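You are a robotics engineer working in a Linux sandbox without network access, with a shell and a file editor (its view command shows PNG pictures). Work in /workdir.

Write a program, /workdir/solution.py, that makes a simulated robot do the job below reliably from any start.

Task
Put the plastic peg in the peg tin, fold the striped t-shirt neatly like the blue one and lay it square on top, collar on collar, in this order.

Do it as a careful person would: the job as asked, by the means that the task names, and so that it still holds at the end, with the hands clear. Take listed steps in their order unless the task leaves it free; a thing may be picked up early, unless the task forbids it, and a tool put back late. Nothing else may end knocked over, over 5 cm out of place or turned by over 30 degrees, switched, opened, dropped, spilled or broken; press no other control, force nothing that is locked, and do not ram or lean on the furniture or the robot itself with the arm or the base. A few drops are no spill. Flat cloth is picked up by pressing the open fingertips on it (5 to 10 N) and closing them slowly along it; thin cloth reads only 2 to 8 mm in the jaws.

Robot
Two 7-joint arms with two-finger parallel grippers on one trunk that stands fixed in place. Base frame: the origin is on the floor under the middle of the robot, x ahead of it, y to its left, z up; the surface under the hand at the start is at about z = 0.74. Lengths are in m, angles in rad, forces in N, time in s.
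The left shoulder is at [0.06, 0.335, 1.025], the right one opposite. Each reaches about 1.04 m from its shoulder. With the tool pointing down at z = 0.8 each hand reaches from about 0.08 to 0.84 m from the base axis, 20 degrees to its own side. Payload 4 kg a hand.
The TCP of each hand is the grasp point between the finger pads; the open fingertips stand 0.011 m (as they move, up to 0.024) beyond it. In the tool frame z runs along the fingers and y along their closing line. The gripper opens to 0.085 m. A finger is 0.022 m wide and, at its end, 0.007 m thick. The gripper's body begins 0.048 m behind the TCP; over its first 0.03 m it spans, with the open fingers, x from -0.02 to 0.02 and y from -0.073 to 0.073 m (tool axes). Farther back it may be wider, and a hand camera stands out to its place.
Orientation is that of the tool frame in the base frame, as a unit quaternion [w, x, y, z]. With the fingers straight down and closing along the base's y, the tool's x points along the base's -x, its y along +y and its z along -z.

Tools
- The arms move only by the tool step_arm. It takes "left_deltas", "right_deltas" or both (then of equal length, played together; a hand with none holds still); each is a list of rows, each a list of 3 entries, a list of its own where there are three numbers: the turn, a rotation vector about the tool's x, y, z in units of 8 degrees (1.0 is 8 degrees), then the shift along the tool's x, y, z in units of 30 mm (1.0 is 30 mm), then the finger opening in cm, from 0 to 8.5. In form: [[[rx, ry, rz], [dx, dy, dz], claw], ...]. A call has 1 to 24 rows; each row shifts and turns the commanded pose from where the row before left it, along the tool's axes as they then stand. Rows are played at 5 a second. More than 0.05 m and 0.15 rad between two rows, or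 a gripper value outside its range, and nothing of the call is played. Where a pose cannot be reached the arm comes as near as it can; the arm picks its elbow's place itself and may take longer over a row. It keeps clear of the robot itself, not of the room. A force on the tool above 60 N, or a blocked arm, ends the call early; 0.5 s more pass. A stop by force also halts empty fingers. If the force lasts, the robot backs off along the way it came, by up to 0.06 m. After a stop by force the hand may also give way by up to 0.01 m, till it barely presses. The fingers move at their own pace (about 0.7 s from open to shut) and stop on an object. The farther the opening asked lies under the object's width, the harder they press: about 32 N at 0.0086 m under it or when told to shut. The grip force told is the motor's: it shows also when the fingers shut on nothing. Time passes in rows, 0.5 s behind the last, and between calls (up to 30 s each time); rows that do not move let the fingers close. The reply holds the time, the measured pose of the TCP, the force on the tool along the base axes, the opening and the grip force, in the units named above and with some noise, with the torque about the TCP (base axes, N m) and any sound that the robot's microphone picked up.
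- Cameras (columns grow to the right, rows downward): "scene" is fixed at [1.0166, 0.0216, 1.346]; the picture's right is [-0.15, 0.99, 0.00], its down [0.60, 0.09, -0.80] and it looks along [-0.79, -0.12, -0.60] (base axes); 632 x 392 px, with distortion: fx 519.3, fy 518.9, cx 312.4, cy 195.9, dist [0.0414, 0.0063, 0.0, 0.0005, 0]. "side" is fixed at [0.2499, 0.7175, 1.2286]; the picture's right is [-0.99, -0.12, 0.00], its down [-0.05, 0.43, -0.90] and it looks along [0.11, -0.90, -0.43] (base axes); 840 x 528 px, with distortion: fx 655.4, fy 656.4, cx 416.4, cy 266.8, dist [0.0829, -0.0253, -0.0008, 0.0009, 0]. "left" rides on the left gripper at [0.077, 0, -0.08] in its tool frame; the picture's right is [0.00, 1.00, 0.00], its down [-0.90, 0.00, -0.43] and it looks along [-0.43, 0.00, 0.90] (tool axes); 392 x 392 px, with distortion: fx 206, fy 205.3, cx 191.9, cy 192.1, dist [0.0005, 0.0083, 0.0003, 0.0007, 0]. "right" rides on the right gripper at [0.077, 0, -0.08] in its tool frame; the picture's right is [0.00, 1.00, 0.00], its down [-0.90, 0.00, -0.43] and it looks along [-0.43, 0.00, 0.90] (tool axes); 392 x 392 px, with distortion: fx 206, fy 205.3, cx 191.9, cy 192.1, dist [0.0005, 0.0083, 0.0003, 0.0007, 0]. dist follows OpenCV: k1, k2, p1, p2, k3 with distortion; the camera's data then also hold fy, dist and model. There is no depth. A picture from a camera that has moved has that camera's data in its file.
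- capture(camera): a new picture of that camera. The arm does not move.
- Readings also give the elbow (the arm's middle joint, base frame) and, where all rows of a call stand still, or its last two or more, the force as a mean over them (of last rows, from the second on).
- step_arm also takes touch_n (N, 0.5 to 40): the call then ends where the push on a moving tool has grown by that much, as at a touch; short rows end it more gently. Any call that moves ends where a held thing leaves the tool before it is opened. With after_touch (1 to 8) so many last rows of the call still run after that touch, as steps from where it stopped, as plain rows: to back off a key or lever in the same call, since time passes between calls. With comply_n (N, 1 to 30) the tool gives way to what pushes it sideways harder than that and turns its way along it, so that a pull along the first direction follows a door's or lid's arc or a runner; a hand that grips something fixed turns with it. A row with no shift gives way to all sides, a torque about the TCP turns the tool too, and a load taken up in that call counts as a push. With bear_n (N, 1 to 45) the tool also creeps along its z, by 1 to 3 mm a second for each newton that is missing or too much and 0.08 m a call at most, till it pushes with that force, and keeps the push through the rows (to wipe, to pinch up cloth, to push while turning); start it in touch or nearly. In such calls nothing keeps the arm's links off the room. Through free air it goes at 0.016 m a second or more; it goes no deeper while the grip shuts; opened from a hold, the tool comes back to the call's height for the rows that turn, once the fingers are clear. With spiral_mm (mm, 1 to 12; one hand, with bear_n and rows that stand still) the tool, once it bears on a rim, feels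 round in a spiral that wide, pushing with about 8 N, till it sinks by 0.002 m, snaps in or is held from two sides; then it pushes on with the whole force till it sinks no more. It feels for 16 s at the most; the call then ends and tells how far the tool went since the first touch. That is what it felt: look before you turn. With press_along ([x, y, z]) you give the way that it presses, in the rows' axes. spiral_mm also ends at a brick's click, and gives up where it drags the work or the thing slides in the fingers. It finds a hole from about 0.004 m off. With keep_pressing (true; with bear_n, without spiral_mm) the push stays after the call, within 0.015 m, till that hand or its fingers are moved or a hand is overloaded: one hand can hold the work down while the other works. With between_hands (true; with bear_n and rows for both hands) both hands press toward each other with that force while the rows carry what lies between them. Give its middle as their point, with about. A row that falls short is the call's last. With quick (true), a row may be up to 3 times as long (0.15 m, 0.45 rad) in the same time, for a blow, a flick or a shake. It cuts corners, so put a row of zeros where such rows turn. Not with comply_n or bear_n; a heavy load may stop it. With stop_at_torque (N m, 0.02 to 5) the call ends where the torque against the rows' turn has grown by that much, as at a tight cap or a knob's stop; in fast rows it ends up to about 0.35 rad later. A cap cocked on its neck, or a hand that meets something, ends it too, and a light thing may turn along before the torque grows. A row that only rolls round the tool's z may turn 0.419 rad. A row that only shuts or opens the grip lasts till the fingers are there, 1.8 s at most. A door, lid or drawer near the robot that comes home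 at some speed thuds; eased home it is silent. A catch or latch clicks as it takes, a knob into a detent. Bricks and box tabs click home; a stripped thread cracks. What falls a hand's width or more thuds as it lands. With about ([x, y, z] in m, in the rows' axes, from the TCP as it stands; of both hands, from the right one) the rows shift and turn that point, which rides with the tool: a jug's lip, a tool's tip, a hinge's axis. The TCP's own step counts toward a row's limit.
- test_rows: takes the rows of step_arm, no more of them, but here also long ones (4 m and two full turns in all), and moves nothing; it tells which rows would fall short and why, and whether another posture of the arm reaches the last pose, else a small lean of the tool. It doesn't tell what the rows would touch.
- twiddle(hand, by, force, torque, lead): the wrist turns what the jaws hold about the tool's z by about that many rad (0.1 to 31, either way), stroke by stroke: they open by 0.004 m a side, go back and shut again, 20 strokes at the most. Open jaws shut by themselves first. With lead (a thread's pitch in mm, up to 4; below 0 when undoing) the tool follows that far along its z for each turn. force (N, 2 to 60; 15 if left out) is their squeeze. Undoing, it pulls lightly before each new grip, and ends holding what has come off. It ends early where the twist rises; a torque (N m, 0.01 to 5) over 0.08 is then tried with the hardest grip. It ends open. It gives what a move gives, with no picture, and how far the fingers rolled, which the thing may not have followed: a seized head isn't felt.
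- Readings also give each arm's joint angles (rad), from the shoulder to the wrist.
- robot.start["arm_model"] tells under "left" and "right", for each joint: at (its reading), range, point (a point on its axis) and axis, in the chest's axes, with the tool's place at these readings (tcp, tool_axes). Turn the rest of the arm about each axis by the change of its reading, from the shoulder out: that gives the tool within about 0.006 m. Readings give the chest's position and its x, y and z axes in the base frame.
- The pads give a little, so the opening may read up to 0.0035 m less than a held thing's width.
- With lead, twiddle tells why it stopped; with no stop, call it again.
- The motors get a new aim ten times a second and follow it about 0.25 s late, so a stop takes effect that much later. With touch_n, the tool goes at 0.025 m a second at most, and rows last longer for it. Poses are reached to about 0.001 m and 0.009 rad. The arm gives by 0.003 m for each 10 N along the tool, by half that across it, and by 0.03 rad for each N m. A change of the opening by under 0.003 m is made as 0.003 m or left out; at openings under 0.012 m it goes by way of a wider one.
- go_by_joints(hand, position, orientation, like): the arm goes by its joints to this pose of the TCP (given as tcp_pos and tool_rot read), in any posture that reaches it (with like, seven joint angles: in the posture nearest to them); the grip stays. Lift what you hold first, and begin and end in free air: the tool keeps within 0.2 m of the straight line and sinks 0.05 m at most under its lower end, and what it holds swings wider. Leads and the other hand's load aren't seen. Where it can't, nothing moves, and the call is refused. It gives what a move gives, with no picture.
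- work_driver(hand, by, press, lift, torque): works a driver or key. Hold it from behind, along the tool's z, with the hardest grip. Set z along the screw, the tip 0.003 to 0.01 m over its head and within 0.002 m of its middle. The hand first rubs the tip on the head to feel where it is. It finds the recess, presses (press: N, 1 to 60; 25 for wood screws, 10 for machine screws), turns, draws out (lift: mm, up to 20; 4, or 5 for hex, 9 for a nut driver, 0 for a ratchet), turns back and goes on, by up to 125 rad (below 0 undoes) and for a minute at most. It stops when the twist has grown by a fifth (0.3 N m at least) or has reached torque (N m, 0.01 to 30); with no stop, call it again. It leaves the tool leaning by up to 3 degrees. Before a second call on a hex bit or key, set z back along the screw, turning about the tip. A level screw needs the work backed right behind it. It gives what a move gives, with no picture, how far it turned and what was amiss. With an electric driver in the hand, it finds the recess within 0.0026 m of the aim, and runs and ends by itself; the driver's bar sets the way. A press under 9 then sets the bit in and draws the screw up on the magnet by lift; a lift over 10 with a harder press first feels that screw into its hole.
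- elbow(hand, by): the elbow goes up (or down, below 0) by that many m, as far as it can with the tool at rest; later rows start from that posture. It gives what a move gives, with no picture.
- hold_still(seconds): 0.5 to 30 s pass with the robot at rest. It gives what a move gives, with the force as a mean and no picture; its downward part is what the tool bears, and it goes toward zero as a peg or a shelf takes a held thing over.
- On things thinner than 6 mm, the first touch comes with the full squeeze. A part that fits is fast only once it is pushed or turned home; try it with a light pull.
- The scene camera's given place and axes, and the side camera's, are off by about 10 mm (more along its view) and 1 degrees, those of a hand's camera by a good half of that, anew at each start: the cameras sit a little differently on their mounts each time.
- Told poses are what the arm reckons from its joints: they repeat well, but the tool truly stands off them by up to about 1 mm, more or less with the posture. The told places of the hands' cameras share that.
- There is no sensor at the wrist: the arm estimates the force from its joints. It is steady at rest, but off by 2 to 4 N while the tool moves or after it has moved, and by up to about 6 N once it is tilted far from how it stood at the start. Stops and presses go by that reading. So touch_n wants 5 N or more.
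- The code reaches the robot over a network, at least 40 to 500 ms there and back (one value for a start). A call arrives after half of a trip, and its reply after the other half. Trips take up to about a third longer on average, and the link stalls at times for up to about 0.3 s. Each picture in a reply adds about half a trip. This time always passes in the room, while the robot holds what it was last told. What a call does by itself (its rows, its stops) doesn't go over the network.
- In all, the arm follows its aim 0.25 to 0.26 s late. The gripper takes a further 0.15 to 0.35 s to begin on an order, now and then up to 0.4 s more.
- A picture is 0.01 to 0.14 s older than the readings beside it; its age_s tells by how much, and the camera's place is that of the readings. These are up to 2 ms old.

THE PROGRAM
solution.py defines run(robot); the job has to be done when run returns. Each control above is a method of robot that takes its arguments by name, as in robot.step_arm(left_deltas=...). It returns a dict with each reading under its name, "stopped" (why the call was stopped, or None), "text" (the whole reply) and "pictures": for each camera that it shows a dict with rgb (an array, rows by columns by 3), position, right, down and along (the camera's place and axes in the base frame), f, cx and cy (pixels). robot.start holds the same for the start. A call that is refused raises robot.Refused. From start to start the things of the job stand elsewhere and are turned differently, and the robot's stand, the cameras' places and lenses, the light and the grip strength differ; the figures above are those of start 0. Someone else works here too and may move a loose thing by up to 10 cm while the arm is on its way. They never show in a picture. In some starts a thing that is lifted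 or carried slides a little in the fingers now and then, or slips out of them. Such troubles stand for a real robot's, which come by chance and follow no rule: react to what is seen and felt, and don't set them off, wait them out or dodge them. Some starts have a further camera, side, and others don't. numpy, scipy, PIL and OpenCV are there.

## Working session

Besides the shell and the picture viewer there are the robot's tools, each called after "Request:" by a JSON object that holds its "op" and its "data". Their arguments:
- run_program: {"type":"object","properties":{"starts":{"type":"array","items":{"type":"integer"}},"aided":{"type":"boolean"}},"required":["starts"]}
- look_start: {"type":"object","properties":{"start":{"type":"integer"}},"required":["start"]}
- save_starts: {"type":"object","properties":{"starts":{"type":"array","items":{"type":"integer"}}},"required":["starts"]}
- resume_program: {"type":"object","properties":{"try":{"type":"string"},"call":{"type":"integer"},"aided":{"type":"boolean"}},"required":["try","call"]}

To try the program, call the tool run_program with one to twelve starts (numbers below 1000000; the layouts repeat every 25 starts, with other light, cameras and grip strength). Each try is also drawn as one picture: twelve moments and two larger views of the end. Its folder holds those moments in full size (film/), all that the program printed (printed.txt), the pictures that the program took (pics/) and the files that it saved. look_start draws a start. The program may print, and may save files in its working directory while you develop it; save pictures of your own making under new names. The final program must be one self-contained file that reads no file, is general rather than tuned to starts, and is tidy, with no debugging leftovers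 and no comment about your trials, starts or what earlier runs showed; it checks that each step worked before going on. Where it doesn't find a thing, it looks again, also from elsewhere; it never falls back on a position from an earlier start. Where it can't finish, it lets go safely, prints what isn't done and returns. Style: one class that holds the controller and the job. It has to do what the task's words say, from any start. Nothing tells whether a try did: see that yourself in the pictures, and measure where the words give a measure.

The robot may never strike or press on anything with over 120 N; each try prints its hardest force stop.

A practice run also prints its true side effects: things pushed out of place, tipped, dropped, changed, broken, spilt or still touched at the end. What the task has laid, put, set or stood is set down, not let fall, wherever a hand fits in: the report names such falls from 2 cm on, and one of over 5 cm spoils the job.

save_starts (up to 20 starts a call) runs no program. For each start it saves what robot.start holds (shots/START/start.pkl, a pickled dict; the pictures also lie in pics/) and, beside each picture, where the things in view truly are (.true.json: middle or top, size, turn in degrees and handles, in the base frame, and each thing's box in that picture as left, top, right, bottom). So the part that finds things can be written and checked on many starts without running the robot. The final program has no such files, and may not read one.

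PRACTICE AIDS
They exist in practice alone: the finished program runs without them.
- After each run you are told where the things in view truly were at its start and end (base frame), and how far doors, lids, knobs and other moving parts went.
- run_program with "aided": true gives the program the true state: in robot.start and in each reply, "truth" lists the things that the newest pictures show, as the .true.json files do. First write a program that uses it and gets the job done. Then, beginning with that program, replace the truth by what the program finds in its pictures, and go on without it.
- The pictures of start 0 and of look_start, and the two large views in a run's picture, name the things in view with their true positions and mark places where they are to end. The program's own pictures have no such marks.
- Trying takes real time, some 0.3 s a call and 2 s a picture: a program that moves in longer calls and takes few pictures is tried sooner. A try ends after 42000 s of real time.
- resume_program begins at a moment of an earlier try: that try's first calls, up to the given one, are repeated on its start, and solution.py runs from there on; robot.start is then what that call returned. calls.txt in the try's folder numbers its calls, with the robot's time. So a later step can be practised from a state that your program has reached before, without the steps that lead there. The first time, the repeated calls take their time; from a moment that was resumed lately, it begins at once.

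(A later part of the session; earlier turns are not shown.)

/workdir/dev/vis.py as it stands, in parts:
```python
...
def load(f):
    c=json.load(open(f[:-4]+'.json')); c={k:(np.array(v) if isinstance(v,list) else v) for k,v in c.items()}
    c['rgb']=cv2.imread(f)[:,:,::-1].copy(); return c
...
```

```bash
cd /workdir; ls runs/ runs/015_start106 runs/015_start106/film; cat runs/015_start106/log.txt | cut -c1-260; cat dev/log.py dev/dry.py dev/mk2.py
```

```text
runs/:
003_start0
004_start0
005_start0
005_start25
005_start26
006_start10
006_start11
006_start19
006_start2
006_start7
006_start9
007_start10
007_start11
007_start14
007_start19
007_start2
007_start24
007_start28
007_start3
007_start36
007_start39
007_start7
007_start9
008_start11
008_start14
008_start16
008_start24
009_start11
010_start0
010_start1
010_start20
011_start14
011_start2
011_start3
011_start6
012_start50
012_start51
012_start54
012_start55
012_start57
012_start58
012_start59
012_start60
012_start61
012_start62
012_start63
013_start65
013_start66
013_start67
013_start68
013_start69
013_start70
013_start71
013_start72
013_start73
013_start74
014_start102
014_start103
014_start106
014_start111
014_start113
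014_start116
014_start119
014_start120
015_start106

runs/015_start106:
calls.txt
film
film.png
log.txt
pics
poses.json
printed.txt
solution.py
text.txt

runs/015_start106/film:
00_0s.png
01_16s.png
02_30s.png
03_41s.png
04_55s.png
05_65s.png
06_79s.png
07_92s.png
08_106s.png
09_121s.png
10_138s.png
11_150s.png
1 [2.6] _run_code l:[0.521, 0.154, 0.951] [146, 0, 0] F[3.0, 1.1, -0.5] gap85.1 g0.1 r:[0.447, -0.309, 1.009] [224, 0, 0] F[1.0, 0.1, 0.3] gap85.1 g0.0 
2 [4.6] seek/seek/look l:[0.5, 0.32, 0.98] [180, 20, -1] F[1.0, -0.3, -0.1] gap85.1 g0.1 r:[0.5, -0.16, 1.101] [180, 14, 0] F[0.3, -1.7, 0.6] gap85.1 g0.1 
    3 cloth {'pose': [0.612, -0.213, 3.123], 'sizes': [], 'seen': 1.0, 'ragged': 0.001}
4 [8.5] calibrate/look l:[0.5, 0.32, 0.98] [180, 20, 0] F[0.5, 0.1, 0.5] gap85.1 g0.1 r:[0.612, -0.262, 1.06] [270, 0, 14] F[-0.7, -1.2, 0.6] gap85.1 g0.0 
6 [12.1] calibrate/look l:[0.5, 0.319, 0.98] [180, 20, 0] F[-0.2, 2.5, 0.0] gap85.1 g0.0 r:[0.563, -0.213, 1.06] [180, 14, 0] F[0.0, 0.1, 1.2] gap85.1 g0.0 
8 [15.5] calibrate/look l:[0.501, 0.319, 0.98] [180, 20, 0] F[0.2, 1.4, -1.2] gap85.1 g0.0 r:[0.601, -0.166, 1.061] [90, 2, -14] F[0.1, -0.2, 0.9] gap85.1 g0.0 
10 [19.9] calibrate/look l:[0.554, -0.062, 1.041] [180, 14, 0] F[1.7, 0.2, 0.8] gap85.1 g0.1 r:[0.5, -0.419, 0.978] [180, 20, 0] F[0.3, 0.5, 2.3] gap85.1 g0.0 
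12 [23.7] seek/seek/look l:[0.432, 0.16, 1.021] [180, 14, 0] F[1.7, 0.4, -0.7] gap85.1 g0.0 r:[0.5, -0.421, 0.981] [180, 20, 0] F[-0.2, -1.0, 1.3] gap85.1 g0.2 
    13 red {'pose': [0.594, 0.071, -1.094], 'sizes': [], 'seen': 1.0, 'ragged': 0.004}
14 [26.4] seek/seek/look l:[0.544, 0.071, 1.02] [180, 14, 0] F[-0.2, 2.0, -0.4] gap85.1 g0.1 r:[0.5, -0.42, 0.98] [180, 20, 0] F[1.2, -0.3, 0.8] gap85.1 g0.1 
    15 green {'pose': [0.453, 0.056, 11.247], 'sizes': [], 'seen': 0.773, 'ragged': 0.0}
16 [28.3] stow_peg/pick_peg l:[0.452, 0.056, 0.83] [191, 0, 0] F[0.5, 1.4, -0.4] gap85.1 g0.1 
    17 green {'pose': [0.452, 0.053, 15.795], 'sizes': [], 'seen': 0.879, 'ragged': 0.0}
18 [30.1] stow_peg/pick_peg l:[0.452, 0.054, 0.79] [196, 0, 0] F[2.1, 0.0, 0.2] gap42.4 g0.1 
19 [33.3] stow_peg/pick_peg l:[0.453, 0.053, 0.744] [196, 0, 0] F[0.5, 0.7, 0.9] gap42.4 g0.1 
20 [35.4] stow_peg/pick_peg/set_claw l:[0.452, 0.052, 0.744] [196, 0, 0] F[1.0, 0.4, 1.1] gap14.8 g17.9 
21 [37.2] stow_peg/set_peg_down l:[0.594, 0.071, 0.794] [179, 0, 0] F[-0.2, 1.0, 0.9] gap14.8 g18.6 
    22 red {'pose': [0.597, 0.069, -1.319], 'sizes': [], 'seen': 0.469, 'ragged': 0.001}
23 [39.9] stow_peg/set_peg_down l:[0.594, 0.071, 0.75] [179, 0, 0] F[1.4, 1.2, -0.1] gap14.8 g17.5 
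24 [41.3] stow_peg/set_peg_down/set_claw l:[0.594, 0.071, 0.75] [179, 0, 0] F[1.4, 1.2, -0.1] gap31.5 g0.1 
25 [43.5] seek/seek/look l:[0.543, 0.072, 1.021] [180, 14, 0] F[0.1, 2.2, -1.0] gap85.1 g0.0 r:[0.499, -0.42, 0.98] [180, 20, 0] F[0.2, -2.3, 1.1] gap85.1 g0.0 
    26 red {'pose': [0.599, 0.069, -0.713], 'sizes': [], 'seen': 0.963, 'ragged': 0.0}
27 [44.9] seek/seek/look l:[0.55, 0.069, 1.02] [180, 14, 0] F[1.0, 1.0, 0.2] gap85.1 g0.0 r:[0.5, -0.42, 0.979] [180, 20, 0] F[0.9, 0.1, 0.5] gap85.1 g0.0 
    28 green {'pose': [0.595, 0.071, -3.471], 'sizes': [], 'seen': 0.788, 'ragged': 0.0}
29 [47.4] seek/seek/look l:[0.499, 0.32, 0.981] [180, 20, 0] F[1.7, 1.6, 0.1] gap85.1 g0.1 r:[0.501, -0.16, 1.102] [180, 14, 0] F[0.4, -1.4, 0.6] gap85.1 g0.1 
    30 cloth {'pose': [0.606, -0.211, 2.604], 'sizes': [], 'seen': 1.0, 'ragged': 0.002}
31 [51.5] seek/seek/look l:[0.501, 0.319, 0.98] [180, 20, 0] F[0.6, 1.2, -0.1] gap85.1 g0.1 r:[0.472, -0.56, 1.019] [180, 14, 0] F[-0.8, 0.2, 1.0] gap85.1 g0.0 
    32 blue {'pose': [0.652, -0.626, -12.745], 'sizes': [], 'seen': 0.677, 'ragged': 0.001}
33 [54.6] rest/fold_sides/seek l:[0.5, 0.319, 1.035] [180, 20, 0] F[0.4, 1.9, -0.3] gap85.1 g0.0 r:[0.5, -0.159, 1.156] [180, 14, 0] F[-1.1, -2.0, 0.6] gap85.1 g0.0 
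34 [59.0] tuck/tuck/pinch l:[0.775, -0.121, 0.805] [183, 34, 1] F[-0.1, 0.6, -0.5] gap34.8 g0.0 r:[0.409, -0.136, 0.8] [183, 13, 1] F[-1.3, -0.9, 0.1] gap35.2 g0.1 
35 [60.2] tuck/tuck/pinch l:[0.775, -0.121, 0.805] [183, 34, 1] F[-0.1, 0.5, -0.5] gap34.8 g0.1 r:[0.409, -0.136, 0.8] [183, 13, 1] F[-1.4, -0.8, 0.1] gap35.2 g0.1 
36 [62.6] tuck/tuck/pinch l:[0.776, -0.138, 0.805] [183, 34, 1] F[-0.1, 0.9, -0.2] gap0.0 g29.6 r:[0.41, -0.154, 0.8] [183, 13, 1] F[0.7, 0.5, 0.8] gap0.0 g26.8 
37 [65.4] fold_sides/tuck/tuck l:[0.779, -0.237, 0.959] [182, 49, -11] F[1.8, 0.2, 1.3] gap0.0 g29.3 r:[0.414, -0.252, 0.96] [183, 13, 1] F[0.4, 0.3, 0.3] gap0.0 g26.7 
38 [71.4] fold_sides/tuck/tuck l:[0.77, -0.04, 0.807] [183, 34, 1] F[0.7, -0.1, 1.4] gap0.0 g29.5 r:[0.406, -0.052, 0.806] [182, 13, 0] F[0.8, -1.2, 2.0] gap0.0 g27.0 
39 [72.9] tuck/tuck/release l:[0.77, -0.032, 0.806] [183, 34, 1] F[0.6, 1.1, -0.6] gap26.0 g0.1 r:[0.406, -0.044, 0.805] [182, 13, 0] F[-0.2, -2.5, 0.7] gap26.0 g0.0 stopped in row 5 (left hand): the arm was blocked (arm near the other arm); the commanded pose
40 [73.6] rest/fold_sides/seek l:[0.77, -0.032, 0.806] [183, 34, 1] F[0.6, 1.1, -0.6] gap26.0 g0.1 r:[0.406, -0.044, 0.805] [182, 13, 0] F[-0.2, -2.5, 0.8] gap26.0 g0.0 stopped in row 1 (left hand): the arm was blocked (arm near the other arm); the commanded p
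41 [74.3] tuck/tuck/pinch l:[0.77, -0.032, 0.806] [183, 34, 1] F[0.6, 1.1, -0.6] gap34.4 g0.0 r:[0.406, -0.044, 0.805] [182, 13, 0] F[-0.2, -2.5, 0.8] gap50.7 g0.1 stopped in row 1 (left hand): the arm was blocked (arm near the other arm); the commanded pose i
42 [76.3] tuck/tuck/pinch l:[0.77, -0.032, 0.806] [183, 34, 1] F[0.6, 1.1, -0.6] gap35.5 g0.0 r:[0.406, -0.044, 0.805] [182, 13, 0] F[-0.2, -2.6, 0.7] gap35.2 g0.0 
43 [78.7] tuck/tuck/pinch l:[0.77, -0.014, 0.807] [183, 34, 1] F[0.4, 0.8, -0.1] gap0.0 g29.6 r:[0.406, -0.026, 0.805] [182, 13, 0] F[-0.2, -1.5, 0.3] gap0.0 g29.9 
44 [81.3] fold_sides/tuck/tuck l:[0.769, -0.004, 0.959] [163, 34, -11] F[0.3, 2.1, -0.1] gap0.0 g29.4 r:[0.403, -0.023, 0.96] [183, 14, 1] F[0.6, -1.1, 0.4] gap0.0 g29.2 
45 [84.5] fold_sides/tuck/tuck l:[0.777, -0.169, 0.808] [162, 34, -11] F[0.9, 1.2, 1.6] gap0.0 g29.6 r:[0.411, -0.19, 0.807] [182, 14, 1] F[0.7, 0.1, 0.7] gap0.0 g29.8 
46 [86.9] tuck/tuck/release l:[0.779, -0.218, 0.856] [162, 37, -13] F[0.9, 0.9, -0.7] gap26.0 g0.0 r:[0.413, -0.24, 0.855] [182, 14, 1] F[1.5, 0.5, -0.5] gap26.0 g0.0 
47 [91.5] rest/fold_sides/seek l:[0.499, 0.318, 1.036] [180, 20, 0] F[0.7, 1.4, -0.3] gap85.1 g0.1 r:[0.552, -0.111, 1.115] [180, 14, 0] F[-0.7, -0.2, 0.2] gap85.1 g0.0 
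48 [95.3] rest/fetch_pile/seek l:[0.499, 0.321, 1.035] [180, 20, 0] F[1.1, -0.3, -1.1] gap85.1 g0.0 r:[0.469, -0.559, 1.074] [180, 14, 0] F[-0.3, -0.3, 0.7] gap85.1 g0.0 
49 [99.9] fetch_pile/slide/slide r:[0.664, -0.766, 0.834] [77, 9, 0] F[-0.1, 0.7, 1.1] gap85.1 g0.2 
50 [102.2] fetch_pile/slide/slide r:[0.663, -0.767, 0.789] [77, 7, 1] F[-1.1, 0.1, 0.6] gap85.1 g0.1 
51 [106.3] fetch_pile/slide/slide r:[0.635, -0.446, 0.788] [96, -1, 5] F[1.3, 0.7, 0.3] gap85.1 g0.0 
52 [107.7] fetch_pile/slide/slide r:[0.641, -0.475, 0.91] [96, -1, 5] F[-0.1, -0.6, -0.8] gap85.1 g0.0 
53 [110.8] rest/fetch_pile/seek l:[0.501, 0.319, 1.035] [180, 20, 0] F[1.1, 0.6, 0.4] gap85.1 g0.1 r:[0.469, -0.346, 1.075] [180, 14, 0] F[0.3, 1.3, 0.0] gap85.1 g0.0 
54 [115.2] fold_onto/fold_onto/pinch l:[0.595, -0.044, 0.804] [272, 0, 0] F[1.0, -0.1, 0.1] gap40.1 g0.0 r:[0.601, -0.18, 0.803] [93, 0, 0] F[0.4, 0.9, 1.5] gap40.1 g0.0 
55 [116.4] fold_onto/fold_onto/pinch l:[0.595, -0.044, 0.803] [272, 0, 0] F[1.5, -0.3, -0.1] gap40.1 g0.1 r:[0.601, -0.18, 0.803] [93, 0, 0] F[0.4, 0.8, 1.5] gap40.1 g0.0 
56 [119.0] fold_onto/fold_onto/pinch l:[0.615, -0.043, 0.803] [272, 0, 0] F[1.9, -0.1, 0.0] gap0.0 g26.4 r:[0.621, -0.178, 0.803] [93, 0, 0] F[-0.7, -1.0, 0.1] gap0.0 g29.4 
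57 [121.5] rest/fold_onto/fold_onto l:[0.794, -0.033, 1.079] [273, 37, -2] F[2.0, 0.6, -1.2] gap0.0 g26.4 r:[0.799, -0.172, 1.08] [92, 30, 2] F[0.2, -0.8, 0.3] gap0.0 g29.2 
58 [124.5] rest/fold_onto/fold_onto l:[0.728, -0.263, 1.081] [276, 53, -13] F[-0.3, 1.0, -0.4] gap0.0 g26.4 r:[0.742, -0.398, 1.081] [96, 35, 4] F[0.9, 1.8, 0.2] gap0.0 g30.4 
59 [127.7] rest/fold_onto/fold_onto l:[0.44, -0.291, 0.855] [276, 25, 3] F[1.3, 2.3, 0.2] gap0.0 g26.5 r:[0.453, -0.427, 0.858] [96, 25, 2] F[0.6, 0.3, 0.8] gap0.0 g29.1 
60 [130.1] fold_onto/fold_onto/release l:[0.392, -0.297, 0.909] [276, 25, 3] F[-1.0, 0.8, -1.2] gap26.0 g0.2 r:[0.403, -0.432, 0.909] [96, 25, 2] F[-0.3, 0.4, -0.5] gap26.0 g0.1 
61 [135.0] rest/see_packet/seek l:[0.497, 0.32, 1.033] [180, 20, 0] F[2.7, 1.1, -1.1] gap84.7 g0.1 r:[0.535, -0.346, 1.074] [180, 14, 0] F[0.8, 0.2, -0.6] gap85.1 g0.0 
62 [138.2] return_pile/slide/slide r:[0.556, -0.22, 0.84] [96, 3, -30] F[-0.3, 0.1, 0.8] gap85.1 g0.0 
63 [140.7] return_pile/slide/slide r:[0.556, -0.221, 0.795] [96, 3, -30] F[0.2, -0.3, 1.4] gap85.1 g0.0 
64 [144.7] return_pile/slide/slide r:[0.656, -0.526, 0.793] [79, -6, -29] F[0.1, 1.1, 0.6] gap85.1 g0.1 
65 [146.1] return_pile/slide/slide r:[0.661, -0.497, 0.914] [79, -6, -30] F[-0.6, 0.0, 0.1] gap85.1 g0.0 
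66 [149.5] return_pile/see_packet/seek l:[0.501, 0.32, 1.034] [180, 20, 0] F[0.7, 1.5, -0.2] gap84.7 g0.2 r:[0.603, -0.626, 1.076] [180, 14, 0] F[0.8, -0.1, -0.2] gap85.1 g0.0 
# dev logger
import json,sys,traceback
class Tap:
    def __init__(s,r): s.r=r; s.start=r.start; s.Refused=r.Refused; s.n=0; s.last=r.start; s.poses={}; s.job=None; s.extra=True
    def note(s,*a):
        with open('log.txt','a') as f: print(*a,file=f)
    def step_arm(s,**k):
        s.n+=1; L=s.last=s.r.step_arm(**k); J=s.job; J.reply=L
        who='/'.join(f.name for f in traceback.extract_stack()[-6:-2] if f.name not in('move','run','work','<module>'))
        s.note(s.n,f"[{L['clock']:.1f}]",who,*[f"{h[0]}:{J.here(h)[:3].round(3).tolist()} {J.here(h)[3:6].round().astype(int).tolist()} F{L[h+'_wrist_force']} gap{L[h+'_finger_gap']*1000:.1f} g{L[h+'_grasp_force']}" for h in SIDES if h+'_deltas' in k],L['stopped'] or '')
        with open('text.txt','a') as f: print('##',s.n,who,'\n'+L['text'],file=f)
        if s.extra and 'bear_n' not in k and any(k[h+'_deltas'][-1][2]==0 for h in SIDES if h+'_deltas' in k) and not getattr(J,'air',0):
            for c in('scene','side'):
                if c in s.start['pictures']: s.capture(camera=c)
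        return L
    def capture(s,camera):
        s.n+=1; r=s.r.capture(camera=camera)
        s.poses[s.n]={k:v for k,v in s.last.items() if k.endswith(('_tcp_pos','_tool_rot','_finger_gap'))}
        s.poses[s.n]['mount']={h:m.tolist() for h,m in s.job.mount.items()}; s.poses[s.n]['truth']=r.get('truth')
        json.dump(s.poses,open('poses.json','w')); return r
_find=Job.find
def _logged(s,view,colour,*a,**k):
    r=_find(s,view,colour,*a,**k); s.robot.note('   ',s.robot.n,colour,r and {k:np.round(v,3).tolist() for k,v in r.items()}); return r
Job.find=_logged
def run(robot):
    t=Tap(robot); J=t.job=Job(t)
    try: J.work()
    except Exception as e: print('FAILED',repr(e),[f'{f.name}:{f.lineno}' for f in traceback.extract_tb(e.__traceback__)])
# dry run: the cloth and pile moves are made in the air, what would be seen is made up
_Job=Job
class Job(_Job):
    air=False
    def move(s,routes,pace=0.044,**o):
        if s.air:
            o.pop('bear_n',None)
        try: return _Job.move(s,routes,pace,**o)
        except RuntimeError as e:
            print(s.stage,e,{h:(r[-1].round(2).tolist(),s.here(h).round(2).tolist()) for h,r in routes.items()},s.reply.get('text','')[:200]); return False
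    def gap(s,h): return 0.006 if s.air and s.claw[h]==0 else _Job.gap(s,h)
    def seek(s,hand,finder,targets,distance,what):
        if not s.air: return _Job.seek(s,hand,finder,targets,distance,what)
        s.move({h:[s.rise(h),s.viewpoint(h,targets[0],distance) if h==hand else s.parked(h)] for h in SIDES})
        if finder in(s.find_pile,): return {'pose':s.P}
        if finder==s.find_packet: return {'pose':np.r_[s.place(s.P,(-0.1165,0)),s.P[2]],'sizes':np.array([.09,.095,.002,0]),'ragged':0}
        return {'pose':s.S,'sizes':np.array([.088,.088,-.22,0])}
    def tuck(s,shirt,side,drag):
        s.stage=f'tuck{side}'; _Job.tuck(s,shirt,side,drag); s.S=np.r_[s.place(shirt,(0,side*drag)),shirt[2]]
    def slide(s,pile,goal,tol,lean):
        s.stage=f'slide{lean}'; side,L,b,k=s.plan_slide(pile,goal,tol); s.P=s.arc(pile,side,L,b,np.degrees(L*k),8)[-1]
        if lean<10: print('slide',np.round([L,b,k],2),s.P.round(2),end=' ')
        _Job.slide(s,pile,goal,tol,lean); s.stage='after '+s.stage
    def fold_onto(s,*a): s.stage='half'; _Job.fold_onto(s,*a)
    def rest(s,tin):
        global TABLE
        s.air=True; t=TABLE; TABLE+=s.lift
        try:
            strip=s.fold_sides(tin); home,pile=s.fetch_pile(strip['pose']); s.fold_onto(strip,pile); s.stage="look"; s.see_packet(pile); s.return_pile(pile,pile,home)
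        finally: TABLE=t
        print('t',round(s.reply['clock']))
    def work(s):
        s.stage='peg'; s.lift=0.055
        s.unwind_wrists(); s.calibrate(); tin=s.stow_peg(); print('peg',round(s.reply['clock']),end=' ')
        s.S=s.seek('right',s.find_spread,SHIRT_VIEWS,.48,'shirt')['pose']; s.P=s.seek('right',s.find_pile,PILE_VIEWS,.4,'pile')['pose']
        s.rest(tin)
import sys
s=open('/workdir/dev/job.py').read()
for f in sys.argv[1:]: s+='\n\n'+open('/workdir/dev/'+f).read()
open('/workdir/solution.py','w').write(s); compile(s,'s','exec')
```

```bash
cd /workdir; sed -n 288,425p dev/job.py
```

```text
            mask = cv2.morphologyEx((mask & clear).astype(np.uint8), cv2.MORPH_CLOSE, kernel)
            masks[name] = cv2.morphologyEx(mask, cv2.MORPH_OPEN, kernel)
        deep_blue = cv2.blur(((red < -0.42) & (blue > 0.6)).astype(np.float32), (25, 25)) > 0.7
        masks["blue"] &= cv2.dilate(deep_blue.astype(np.uint8), np.ones((31, 31), np.uint8))
        masks["cloth"] = cv2.morphologyEx(masks["cloth"] & ~masks["blue"], cv2.MORPH_OPEN, kernel)
        return masks

    def homography(self, view, height, mount=None):
        """From (x, y) at a height over the table to pixels; mount corrects the camera's seat."""
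        mount = self.mount[view["hand"]] if mount is None else mount
        eye = view["eye"] + view["axes"] @ mount[:3]
        axes = view["axes"] @ Rotation.from_rotvec(mount[3:]).as_matrix()
        return view["lens"] @ axes.T @ np.column_stack([(1, 0, 0), (0, 1, 0), (0, 0, TABLE + height) - eye])

    @staticmethod
    def border(view, colour):
        """Pixel pairs, on the edge and just outside it, where the colour meets another known one."""
        mask = view["masks"][colour]
        others = np.any([m for name, m in view["masks"].items() if name != colour], axis=0) & (mask == 0)
        contours = cv2.findContours(mask, cv2.RETR_EXTERNAL, cv2.CHAIN_APPROX_NONE)[0]
        edge = np.vstack([np.zeros((0, 2), int)] + [c[::3, 0] for c in contours if len(c) > 40])
        slope = np.dstack(np.gradient(cv2.GaussianBlur(mask.astype(np.float32), (0, 0), 3))[::-1])
        slope = slope[edge[:, 1], edge[:, 0]]
        outside = edge - 7 * slope / (np.linalg.norm(slope, axis=1, keepdims=True) + 1e-9)
        columns, rows = np.clip(outside.round().astype(int), 0, np.array(mask.shape[::-1]) - 1).T
        return np.stack([edge, outside], axis=1)[others[rows, columns]]

    def misfit(self, pairs, homography, pose, outline):
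        """The edge points in the pose, and how far each lies outside the outline's side that faces its way."""
        rays = np.dstack([pairs, np.ones(pairs.shape[:2])]) @ np.linalg.inv(homography).T
        points, outside = np.moveaxis(self.local(pose, rays[..., :2] / rays[..., 2:]), 1, 0)
        facing = (outside - points) / (np.linalg.norm(outside - points, axis=1, keepdims=True) + 1e-9)
        sides = np.roll(outline, -1, axis=0) - outline
        lengths = np.linalg.norm(sides, axis=1) + 1e-9
        normals = sides[:, ::-1] * (-1, 1) / lengths[:, None]
        offsets = points[:, None] - outline
        offsets -= np.clip(np.sum(offsets * sides, axis=2) / lengths ** 2, 0, 1)[..., None] * sides
        distances = np.linalg.norm(offsets, axis=2)
        best = np.arange(len(points)), np.argmin(distances + (facing @ normals.T < 0.3), axis=1)
        return points, distances[best] * np.sign(np.sum(offsets * normals, axis=2)[best])

    def search(self, view, colour, outline, height, yaws, around, radius):
        """The rough pose at which the outline holds the most of the colour and has the least around it."""
        cell = 0.004
        extent = int(np.linalg.norm(outline, axis=1).max() / cell) + 7
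        half = int(radius / cell) + extent
        grid = np.array([[cell, 0, around[0] - half * cell], [0, cell, around[1] - half * cell], [0, 0, 1]])
        own, wood = (cv2.warpPerspective(view["masks"][name].astype(np.float32),
                                         self.homography(view, height) @ grid, (2 * half + 1,) * 2,
                                         flags=cv2.INTER_LINEAR | cv2.WARP_INVERSE_MAP)
                     for name in (colour, "wood"))
        best = (-np.inf, None)
        for yaw in yaws:
            inside = np.zeros((2 * extent + 1,) * 2, np.float32)
            cv2.fillPoly(inside, [(self.place([0, 0, yaw], outline) / cell + extent).round().astype(np.int32)], 1)
            ring = cv2.dilate(inside, np.ones((9, 9), np.uint8)) - inside
            score = cv2.matchTemplate(own, inside - ring, cv2.TM_CCORR)
            score -= cv2.matchTemplate(wood, inside, cv2.TM_CCORR)
            _, top, _, corner = cv2.minMaxLoc(score)
            if top > best[0]:
                best = (top, np.r_[(grid @ [corner[0] + extent, corner[1] + extent, 1])[:2], yaw])
        return best[1]

    def find(self, view, colour, shape, height, yaws, around, radius, sizes=()):
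        """Fits the outline shape(*sizes) to a thing of that colour; None where there is no such thing.

        Gives its pose, its sizes, the share of the outline that was seen, and how far the colour
        sticks out of it.
        """
        pairs, homography = self.border(view, colour), self.homography(view, height)
        if len(pairs) < 10:
            return None
        fit = np.r_[self.search(view, colour, shape(*sizes), height, yaws, around, radius), sizes]
        near = pairs[np.abs(self.misfit(pairs, homography, fit[:3], shape(*sizes))[1]) < 0.035]
        if len(near) < 10:
            return None

        def residuals(x):
            return np.r_[self.misfit(near, homography, x[:3], shape(*x[3:]))[1], 0.1 * (x[3:] - sizes)]

        for scale in (0.008, 0.002):
            fit = least_squares(residuals, fit, loss="cauchy", f_scale=scale, max_nfev=25,
                                x_scale=[1, 1, 300] + [1] * len(sizes)).x
        outline = shape(*fit[3:])
        points, outside = self.misfit(pairs, homography, fit[:3], outline)
        samples = np.vstack([np.linspace(a, b, int(np.linalg.norm(b - a) / 0.003) + 1)
                             for a, b in zip(outline, np.roll(outline, -1, axis=0))])
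        seen = np.mean(cKDTree(points).query(samples)[0] < 0.006 + 0.025 * np.abs(outline).max())
        if seen < 0.3:
            return None
        beside = (np.abs(outside) < 0.12) & (points[:, 0] > outline[:, 0].min() + 0.02)
        return {"pose": fit[:3], "sizes": fit[3:], "seen": seen,
                "ragged": np.sort(np.r_[np.zeros(5), outside[beside]])[-5]}

    def find_peg(self, view, around, radius):
        return self.find(view, "green", lambda: self.rectangle(PEG), PEG[2] / 2, range(0, 180, 10), around, radius)

    def find_tin(self, view, around, radius):
        return self.find(view, "red", lambda: self.rectangle(TIN), TIN[2], range(-90, 90, 6), around, radius)

    def find_pile(self, view, around, radius):
        outline = np.vstack([FOLDED, FOLDED[-2::-1] * (1, -1)])
        return self.find(view, "blue", lambda: outline, PILE_HEIGHT - 0.006, range(-48, 49, 6), around, radius)

    def find_spread(self, view, around, radius):
        return self.find(view, "cloth", self.shirt_outline, 0.003, range(-40, 41, 4), around, radius)

    def find_tucked(self, view, around, radius):
        """The shirt with its left side folded; sizes: that fold's distance at hem and shoulder."""
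        return self.find(view, "cloth", lambda low, high: self.shirt_outline((low, high)), 0.005,
                         range(-24, 25, 3), around, radius, (HALF_WIDTH, HALF_WIDTH))

    def find_strip(self, view, around, radius):
        return self.find_folded(view, around, radius, HEM, 0.007)

    def find_packet(self, view, around, radius):
        return self.find_folded(view, around, radius, TOP - 2 * HALF_LENGTH, PILE_HEIGHT + 0.014)

    def find_folded(self, view, around, radius, bottom, height):
        """The shirt with both sides folded; sizes: half widths below and above, bottom's u, collar's v."""
        def shape(low, high, end, collar):
            return self.shirt_outline((low, high), (low, high), end, collar)

        return self.find(view, "cloth", shape, height, range(-42, 43, 3), around, radius,
                         (HALF_WIDTH, HALF_WIDTH, bottom, 0.0))

    def seek(self, hand, finder, targets, distance, what):
        """Looks at the targets in turn, and closer at anything seen in part, till the thing is in plain view."""
        for target in targets:
            for _ in range(2):
                thing = finder(self.look(hand, target, distance), target, 0.26)
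                if thing is None:
                    break
                if thing["seen"] > 0.6:
                    return thing
                target = thing["pose"][:2]
        raise RuntimeError(f"{what} is not to be seen")
```

```bash
cd /workdir; awk '/^## 3[4789] /,/^$/' runs/015_start106/text.txt | head -120 | cut -c1-400
```

```text
## 34 tuck/tuck/pinch 
clock: 59.0
left_tcp_pos: [0.7613, -0.1213, 0.825]
left_tool_rot: [-0.006, 0.956, 0.021, 0.293]
left_wrist_force: [-0.1, 0.6, -0.5]
left_ft_torque: [-0.08, -0.18, -0.01]
left_finger_gap: 0.0348
left_grasp_force: 0.0
left_joint angles: [1.005, 1.489, 1.644, 0.642, -1.333, 1.136, -0.447]
left_elbow: [0.295, -0.0179, 1.0532]
right_tcp_pos: [0.4032, -0.1359, 0.8234]
right_tool_rot: [-0.003, 0.993, 0.024, 0.114]
right_wrist_force: [-1.3, -0.9, 0.1]
right_ft_torque: [0.17, -0.29, 0.11]
right_finger_gap: 0.0352
right_grasp_force: 0.1
right_joint angles: [0.691, 0.456, 0.112, 2.199, 0.237, 0.3, -0.768]
right_elbow: [0.2072, -0.2162, 1.4021]
left joints allow a turn about the tool's z of: [3.491, -2.618]
right joints allow a turn about the tool's z of: [3.665, -4.887]
chest position: [0.0, 0.0, 1.0249]
chest axes: [[1.0, 0.0, 0.0], [0.0, 1.0, 0.0], [0.0, 0.0, 1.0]]
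## 35 tuck/tuck/pinch 
clock: 60.2
left_tcp_pos: [0.7613, -0.1213, 0.825]
left_tool_rot: [-0.006, 0.956, 0.021, 0.293]
left_wrist_force: [-0.1, 0.5, -0.5]
left_mean force: [-0.09, 0.56, -0.56]
left_ft_torque: [-0.08, -0.19, 0.02]
left_finger_gap: 0.0348
left_grasp_force: 0.1
left_joint angles: [1.005, 1.489, 1.644, 0.642, -1.333, 1.136, -0.447]
left_elbow: [0.295, -0.0179, 1.0532]
right_tcp_pos: [0.4032, -0.1359, 0.8234]
right_tool_rot: [-0.003, 0.993, 0.024, 0.115]
right_wrist_force: [-1.4, -0.8, 0.1]
right_mean force: [-1.35, -0.83, 0.12]
right_ft_torque: [0.13, -0.32, 0.1]
right_finger_gap: 0.0352
right_grasp_force: 0.1
right_joint angles: [0.691, 0.456, 0.112, 2.199, 0.237, 0.3, -0.768]
right_elbow: [0.2061, -0.2158, 1.4022]
left joints allow a turn about the tool's z of: [3.491, -2.618]
right joints allow a turn about the tool's z of: [3.665, -4.887]
chest position: [0.0, 0.0, 1.0249]
chest axes: [[1.0, 0.0, 0.0], [0.0, 1.0, 0.0], [0.0, 0.0, 1.0]]
## 36 tuck/tuck/pinch 
clock: 62.6
left_tcp_pos: [0.7622, -0.1385, 0.8245]
left_tool_rot: [-0.005, 0.955, 0.023, 0.296]
left_wrist_force: [-0.1, 0.9, -0.2]
left_ft_torque: [-0.1, -0.09, 0.0]
left_finger_gap: 0.0
left_grasp_force: 29.6
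left_joint angles: [0.981, 1.491, 1.651, 0.539, -1.311, 1.15, -0.534]
left_elbow: [0.304, -0.012, 1.0519]
right_tcp_pos: [0.4043, -0.1538, 0.8231]
right_tool_rot: [-0.003, 0.993, 0.024, 0.114]
right_wrist_force: [0.7, 0.5, 0.8]
right_ft_torque: [-0.15, 0.23, -0.08]
right_finger_gap: 0.0
right_grasp_force: 26.8
right_joint angles: [0.635, 0.443, 0.099, 2.227, 0.243, 0.279, -0.726]
right_elbow: [0.209, -0.227, 1.405]
left joints allow a turn about the tool's z of: [3.491, -2.443]
right joints allow a turn about the tool's z of: [3.84, -4.887]
chest position: [0.0, 0.0, 1.0249]
chest axes: [[1.0, 0.0, 0.0], [0.0, 1.0, 0.0], [0.0, 0.0, 1.0]]
## 37 fold_sides/tuck/tuck 
clock: 65.4
left_tcp_pos: [0.7611, -0.2327, 0.9747]
left_tool_rot: [0.1, 0.904, 0.017, 0.416]
left_wrist_force: [1.8, 0.2, 1.3]
left_ft_torque: [-0.14, 0.26, 0.07]
left_finger_gap: 0.0
left_grasp_force: 29.3
left_joint angles: [1.1, 1.37, 1.707, 0.585, -1.306, 0.965, -0.592]
left_elbow: [0.2589, -0.0329, 1.1021]
right_tcp_pos: [0.4088, -0.2518, 0.9832]
right_tool_rot: [-0.003, 0.993, 0.024, 0.114]
right_wrist_force: [0.4, 0.3, 0.3]
right_ft_torque: [-0.01, -0.01, -0.01]
right_finger_gap: 0.0
right_grasp_force: 26.7
right_joint angles: [0.283, 0.042, 0.026, 2.063, 0.063, 0.813, -0.244]
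right_elbow: [0.0791, -0.33, 1.4448]
left joints allow a turn about the tool's z of: [3.665, -2.443]
right joints allow a turn about the tool's z of: [2.793, -3.316]
chest position: [0.0, 0.0, 1.0249]
chest axes: [[1.0, 0.0, 0.0], [0.0, 1.0, 0.0], [0.0, 0.0, 1.0]]
## 38 fold_sides/tuck/tuck 
clock: 71.4
left_tcp_pos: [0.7568, -0.0406, 0.8267]
left_tool_rot: [-0.005, 0.956, 0.022, 0.292]
left_wrist_force: [0.7, -0.1, 1.4]
left_ft_torque: [0.16, 0.12, 0.02]
left_finger_gap: 0.0
left_grasp_force: 29.5
left_joint angles: [0.843, 1.101, 0.555, 1.007, -0.183, 0.632, -0.614]
left_elbow: [0.3151, 0.0531, 1.2121]
right_tcp_pos: [0.4007, -0.0519, 0.8296]
right_tool_rot: [-0.002, 0.993, 0.02, 0.114]
right_wrist_force: [0.8, -1.2, 2.0]
right_ft_torque: [-0.05, 0.12, 0.1]
right_finger_gap: 0.0
right_grasp_force: 27.0
right_joint angles: [0.817, 0.517, 0.035, 2.025, 0.318, 0.452, -1.023]
right_elbow: [0.206, -0.1819, 1.3898]
left joints allow a turn about the tool's z of: [4.363, 0.0]
right joints allow a turn about the tool's z of: [0.175, -0.873]
chest position: [0.0, 0.0, 1.0249]
chest axes: [[1.0, 0.0, 0.0], [0.0, 1.0, 0.0], [0.0, 0.0, 1.0]]
## 39 tuck/tuck/release 
clock: 72.9
left_tcp_pos: [0.7566, -0.0322, 0.8263]
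left_tool_rot: [-0.005, 0.956, 0.022, 0.292]
left_wrist_force: [0.6, 1.1, -0.6]
left_ft_torque: [-0.06, -0.11, -0.03]
left_finger_gap: 0.026
left_grasp_force: 0.1
```

View /workdir/runs/015_start106/film.png

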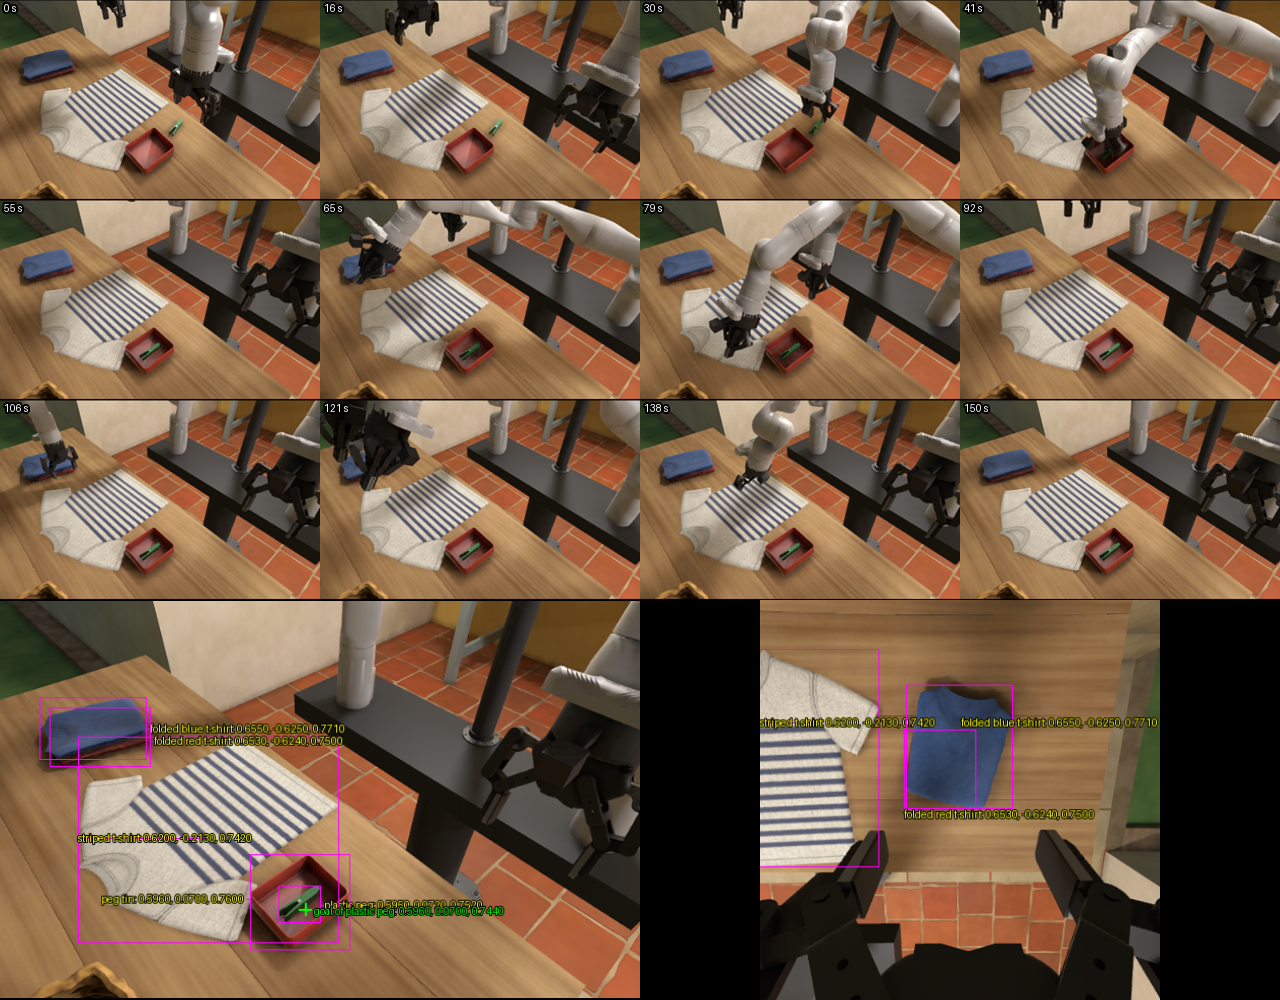

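```bash
cd /workdir/dev; python3 -c "
import pickle,numpy as np
L=pickle.load(open('layouts.pkl','rb'))
print(type(L))
k=list(L)[0] if isinstance(L,dict) else 0
print(L[k])
"; cat fake.py
```

```text
<class 'list'>
{'hem': array([ 0.2615    , -0.227     ,  0.05116014]), 'tin': array([ 0.466     ,  0.167     , -0.19198622]), 'pile': array([ 0.443     , -0.603     , -0.01745329]), 'red': array([ 0.442     , -0.602     , -0.06981317])}
import pickle,numpy as np,time
from scipy.spatial.transform import Rotation as Rot
np.set_printoptions(suppress=True,linewidth=200)
G={}; exec(open('job.py').read()+'\n'+open('dry.py').read(),G)
class Fake:
    def __init__(s):
        s.P={h:(np.array([.5,.25*k,1.0]),G['Job'].tool_axes(180,(0,0))) for h,k in G['SIDES'].items()}; s.t=0; s.c={h:8.5 for h in s.P}; s.start=s.rep(); s.log=[]
    def rep(s):
        r={'stopped':None,'clock':s.t}
        for h,(p,R) in s.P.items(): r[h+'_tcp_pos']=p.tolist(); r[h+'_tool_rot']=np.roll(Rot.from_matrix(R).as_quat(),1).tolist(); r[h+'_finger_gap']=s.c[h]/100
        return r
    def step_arm(s,**k):
        n=[len(k[h+'_deltas']) for h in s.P if h+'_deltas' in k]; assert len(set(n))==1 and n[0]<=24
        for i in range(n[0]):
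            for h in s.P:
                if h+'_deltas' not in k: continue
                t,d,c=k[h+'_deltas'][i]; p,R=s.P[h]; t=np.radians(8)*np.array(t); d=.03*np.array(d)
                assert np.linalg.norm(t)<.15 and np.linalg.norm(d)<.05,(t,d)
                s.P[h]=(p+R@d,R@Rot.from_rotvec(t).as_matrix()); s.c[h]=c
            s.log.append((s.J.stage,{h:(s.P[h],s.c[h]) for h in s.P}))
        s.t+=.2*n[0]+.9; return s.rep()
for i,l in enumerate(pickle.load(open('layouts.pkl','rb'))):
    r=Fake(); J=G['Job'](r); r.J=J; J.lift=0; J.stage='go'; dg=lambda p:np.r_[p[:2],np.degrees(p[2])]
    J.S=dg(l['hem']); J.S[:2]=J.place(J.S,(.219,0)); J.P=dg(l['pile']); print(i,end=' '); t0=time.time(); J.rest(dg(l['tin']))
    H=[x for st,x in r.log if st=='half' and x['left'][1]==0]
    lean=lambda R:np.round(np.degrees(np.arcsin(R[:2,2]))).astype(int).tolist()
    top=max(H,key=lambda x:-x['left'][0][1][1,2])
    print('     half: worst left',lean(top['left'][0][1]),'end L',lean(H[-1]['left'][0][1]),'R',lean(H[-1]['right'][0][1]),'min hand dist',round(min(np.linalg.norm(x['left'][0][0]-x['right'][0][0]) for st,x in r.log),3),round(time.time()-t0,1))
    def balls(p,R,c):
        q=[((0,0,z),.05) for z in np.arange(-.08,-.33,-.03)]+[((0,k*(c/200),0),.015) for k in(-1,1)]+[((0,k*.055,-.05),.02) for k in(-1,1)]+[((.085,0,-.085),.028),((-.035,0,-.11),.02),((.06,.03,-.17),.025),((.06,-.03,-.17),.025)]
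        return np.array([p+R@a for a,_ in q]),np.array([b for _,b in q])
    def clr(x):
        (A,a),(B,b)=(balls(*x[h][0],x[h][1]) for h in('left','right')); return (np.linalg.norm(A[:,None]-B,axis=2)-a[:,None]-b).min()
    C=np.array([clr(x) for st,x in r.log]); k=C.argmin(); print('     clear',C[k].round(3),r.log[k][0],k,[(r.log[k][1][h][0][0].round(2),r.log[k][1][h][1]) for h in('left','right')])
    st=np.array([a for a,_ in r.log]); print('     by stage',{str(a):float(C[st==a].min().round(3)) for a in dict.fromkeys(st)})
    if i in(6,13,16):
        for a in('tuck1','tuck-1'):
            idx=np.where(st==a)[0]; print('  det',i,a,(C[idx]*100).round().astype(int).tolist()); k=idx[C[idx].argmin()]; print('  det',[(r.log[k][1][h][0][0].round(2),lean(r.log[k][1][h][0][1]),r.log[k][1][h][1]) for h in('left','right')])
```

```bash
cd /workdir; grep -A22 '^## 39 ' runs/015_start106/text.txt | cut -c1-600 | tail -14; grep -A22 '^## 40 ' runs/015_start106/text.txt | grep -i -E 'stop|block'; python3 - <<'E'
import pickle,numpy as np
s=pickle.load(open('/workdir/shots/0/start.pkl','rb'))
m=s['arm_model']['left']
for k,v in m.items(): print(k,np.round(v,3).tolist() if not isinstance(v,str) else v)
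E
```

```text
left_elbow: [0.316, 0.0559, 1.2159]
right_tcp_pos: [0.4005, -0.0439, 0.8287]
right_tool_rot: [-0.002, 0.993, 0.02, 0.114]
right_wrist_force: [-0.2, -2.5, 0.7]
right_ft_torque: [0.44, 0.0, -0.01]
right_finger_gap: 0.026
right_grasp_force: 0.0
right_joint angles: [0.833, 0.527, 0.037, 2.007, 0.316, 0.461, -1.035]
right_elbow: [0.2069, -0.177, 1.3879]
left joints allow a turn about the tool's z of: [4.363, 0.0]
right joints allow a turn about the tool's z of: [0.0, -0.349]
chest position: [0.0, 0.0, 1.0249]
chest axes: [[1.0, 0.0, 0.0], [0.0, 1.0, 0.0], [0.0, 0.0, 1.0]]
stops so far: 1
stops so far: 2
at [0.07, 0.365, -0.608, 1.456, 0.209, 1.385, 2.456]
range [[-3.054, 3.054], [-2.199, 2.199], [-3.054, 3.054], [0.035, 2.531], [-3.054, 3.054], [-2.042, 2.042], [-3.054, 3.054]]
point [[0.06, 0.33, -0.128], [0.06, 0.335, 0.0], [0.136, 0.336, 0.196], [0.207, 0.326, 0.394], [0.362, 0.192, 0.357], [0.442, 0.126, 0.338], [0.442, 0.126, 0.17]]
axis [[0.0, 0.0, -1.0], [0.07, 0.998, 0.0], [0.356, -0.025, 0.934], [0.589, 0.782, -0.204], [0.761, -0.622, -0.184], [0.633, 0.774, 0.0], [0.0, -0.0, -1.0]]Traceback (most recent call last):
  File "<stdin>", line 4, in <module>
    return _wrapfunc(a, 'round', decimals=decimals, out=out)
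    return _wrapit(obj, method, *args, **kwds)
    result = getattr(arr, method)(*args, **kwds)
numpy._core._exceptions._UFuncOutputCastingError: Cannot cast ufunc 'multiply' output from dtype('float64') to dtype('bool') with casting rule 'same_kind'
```

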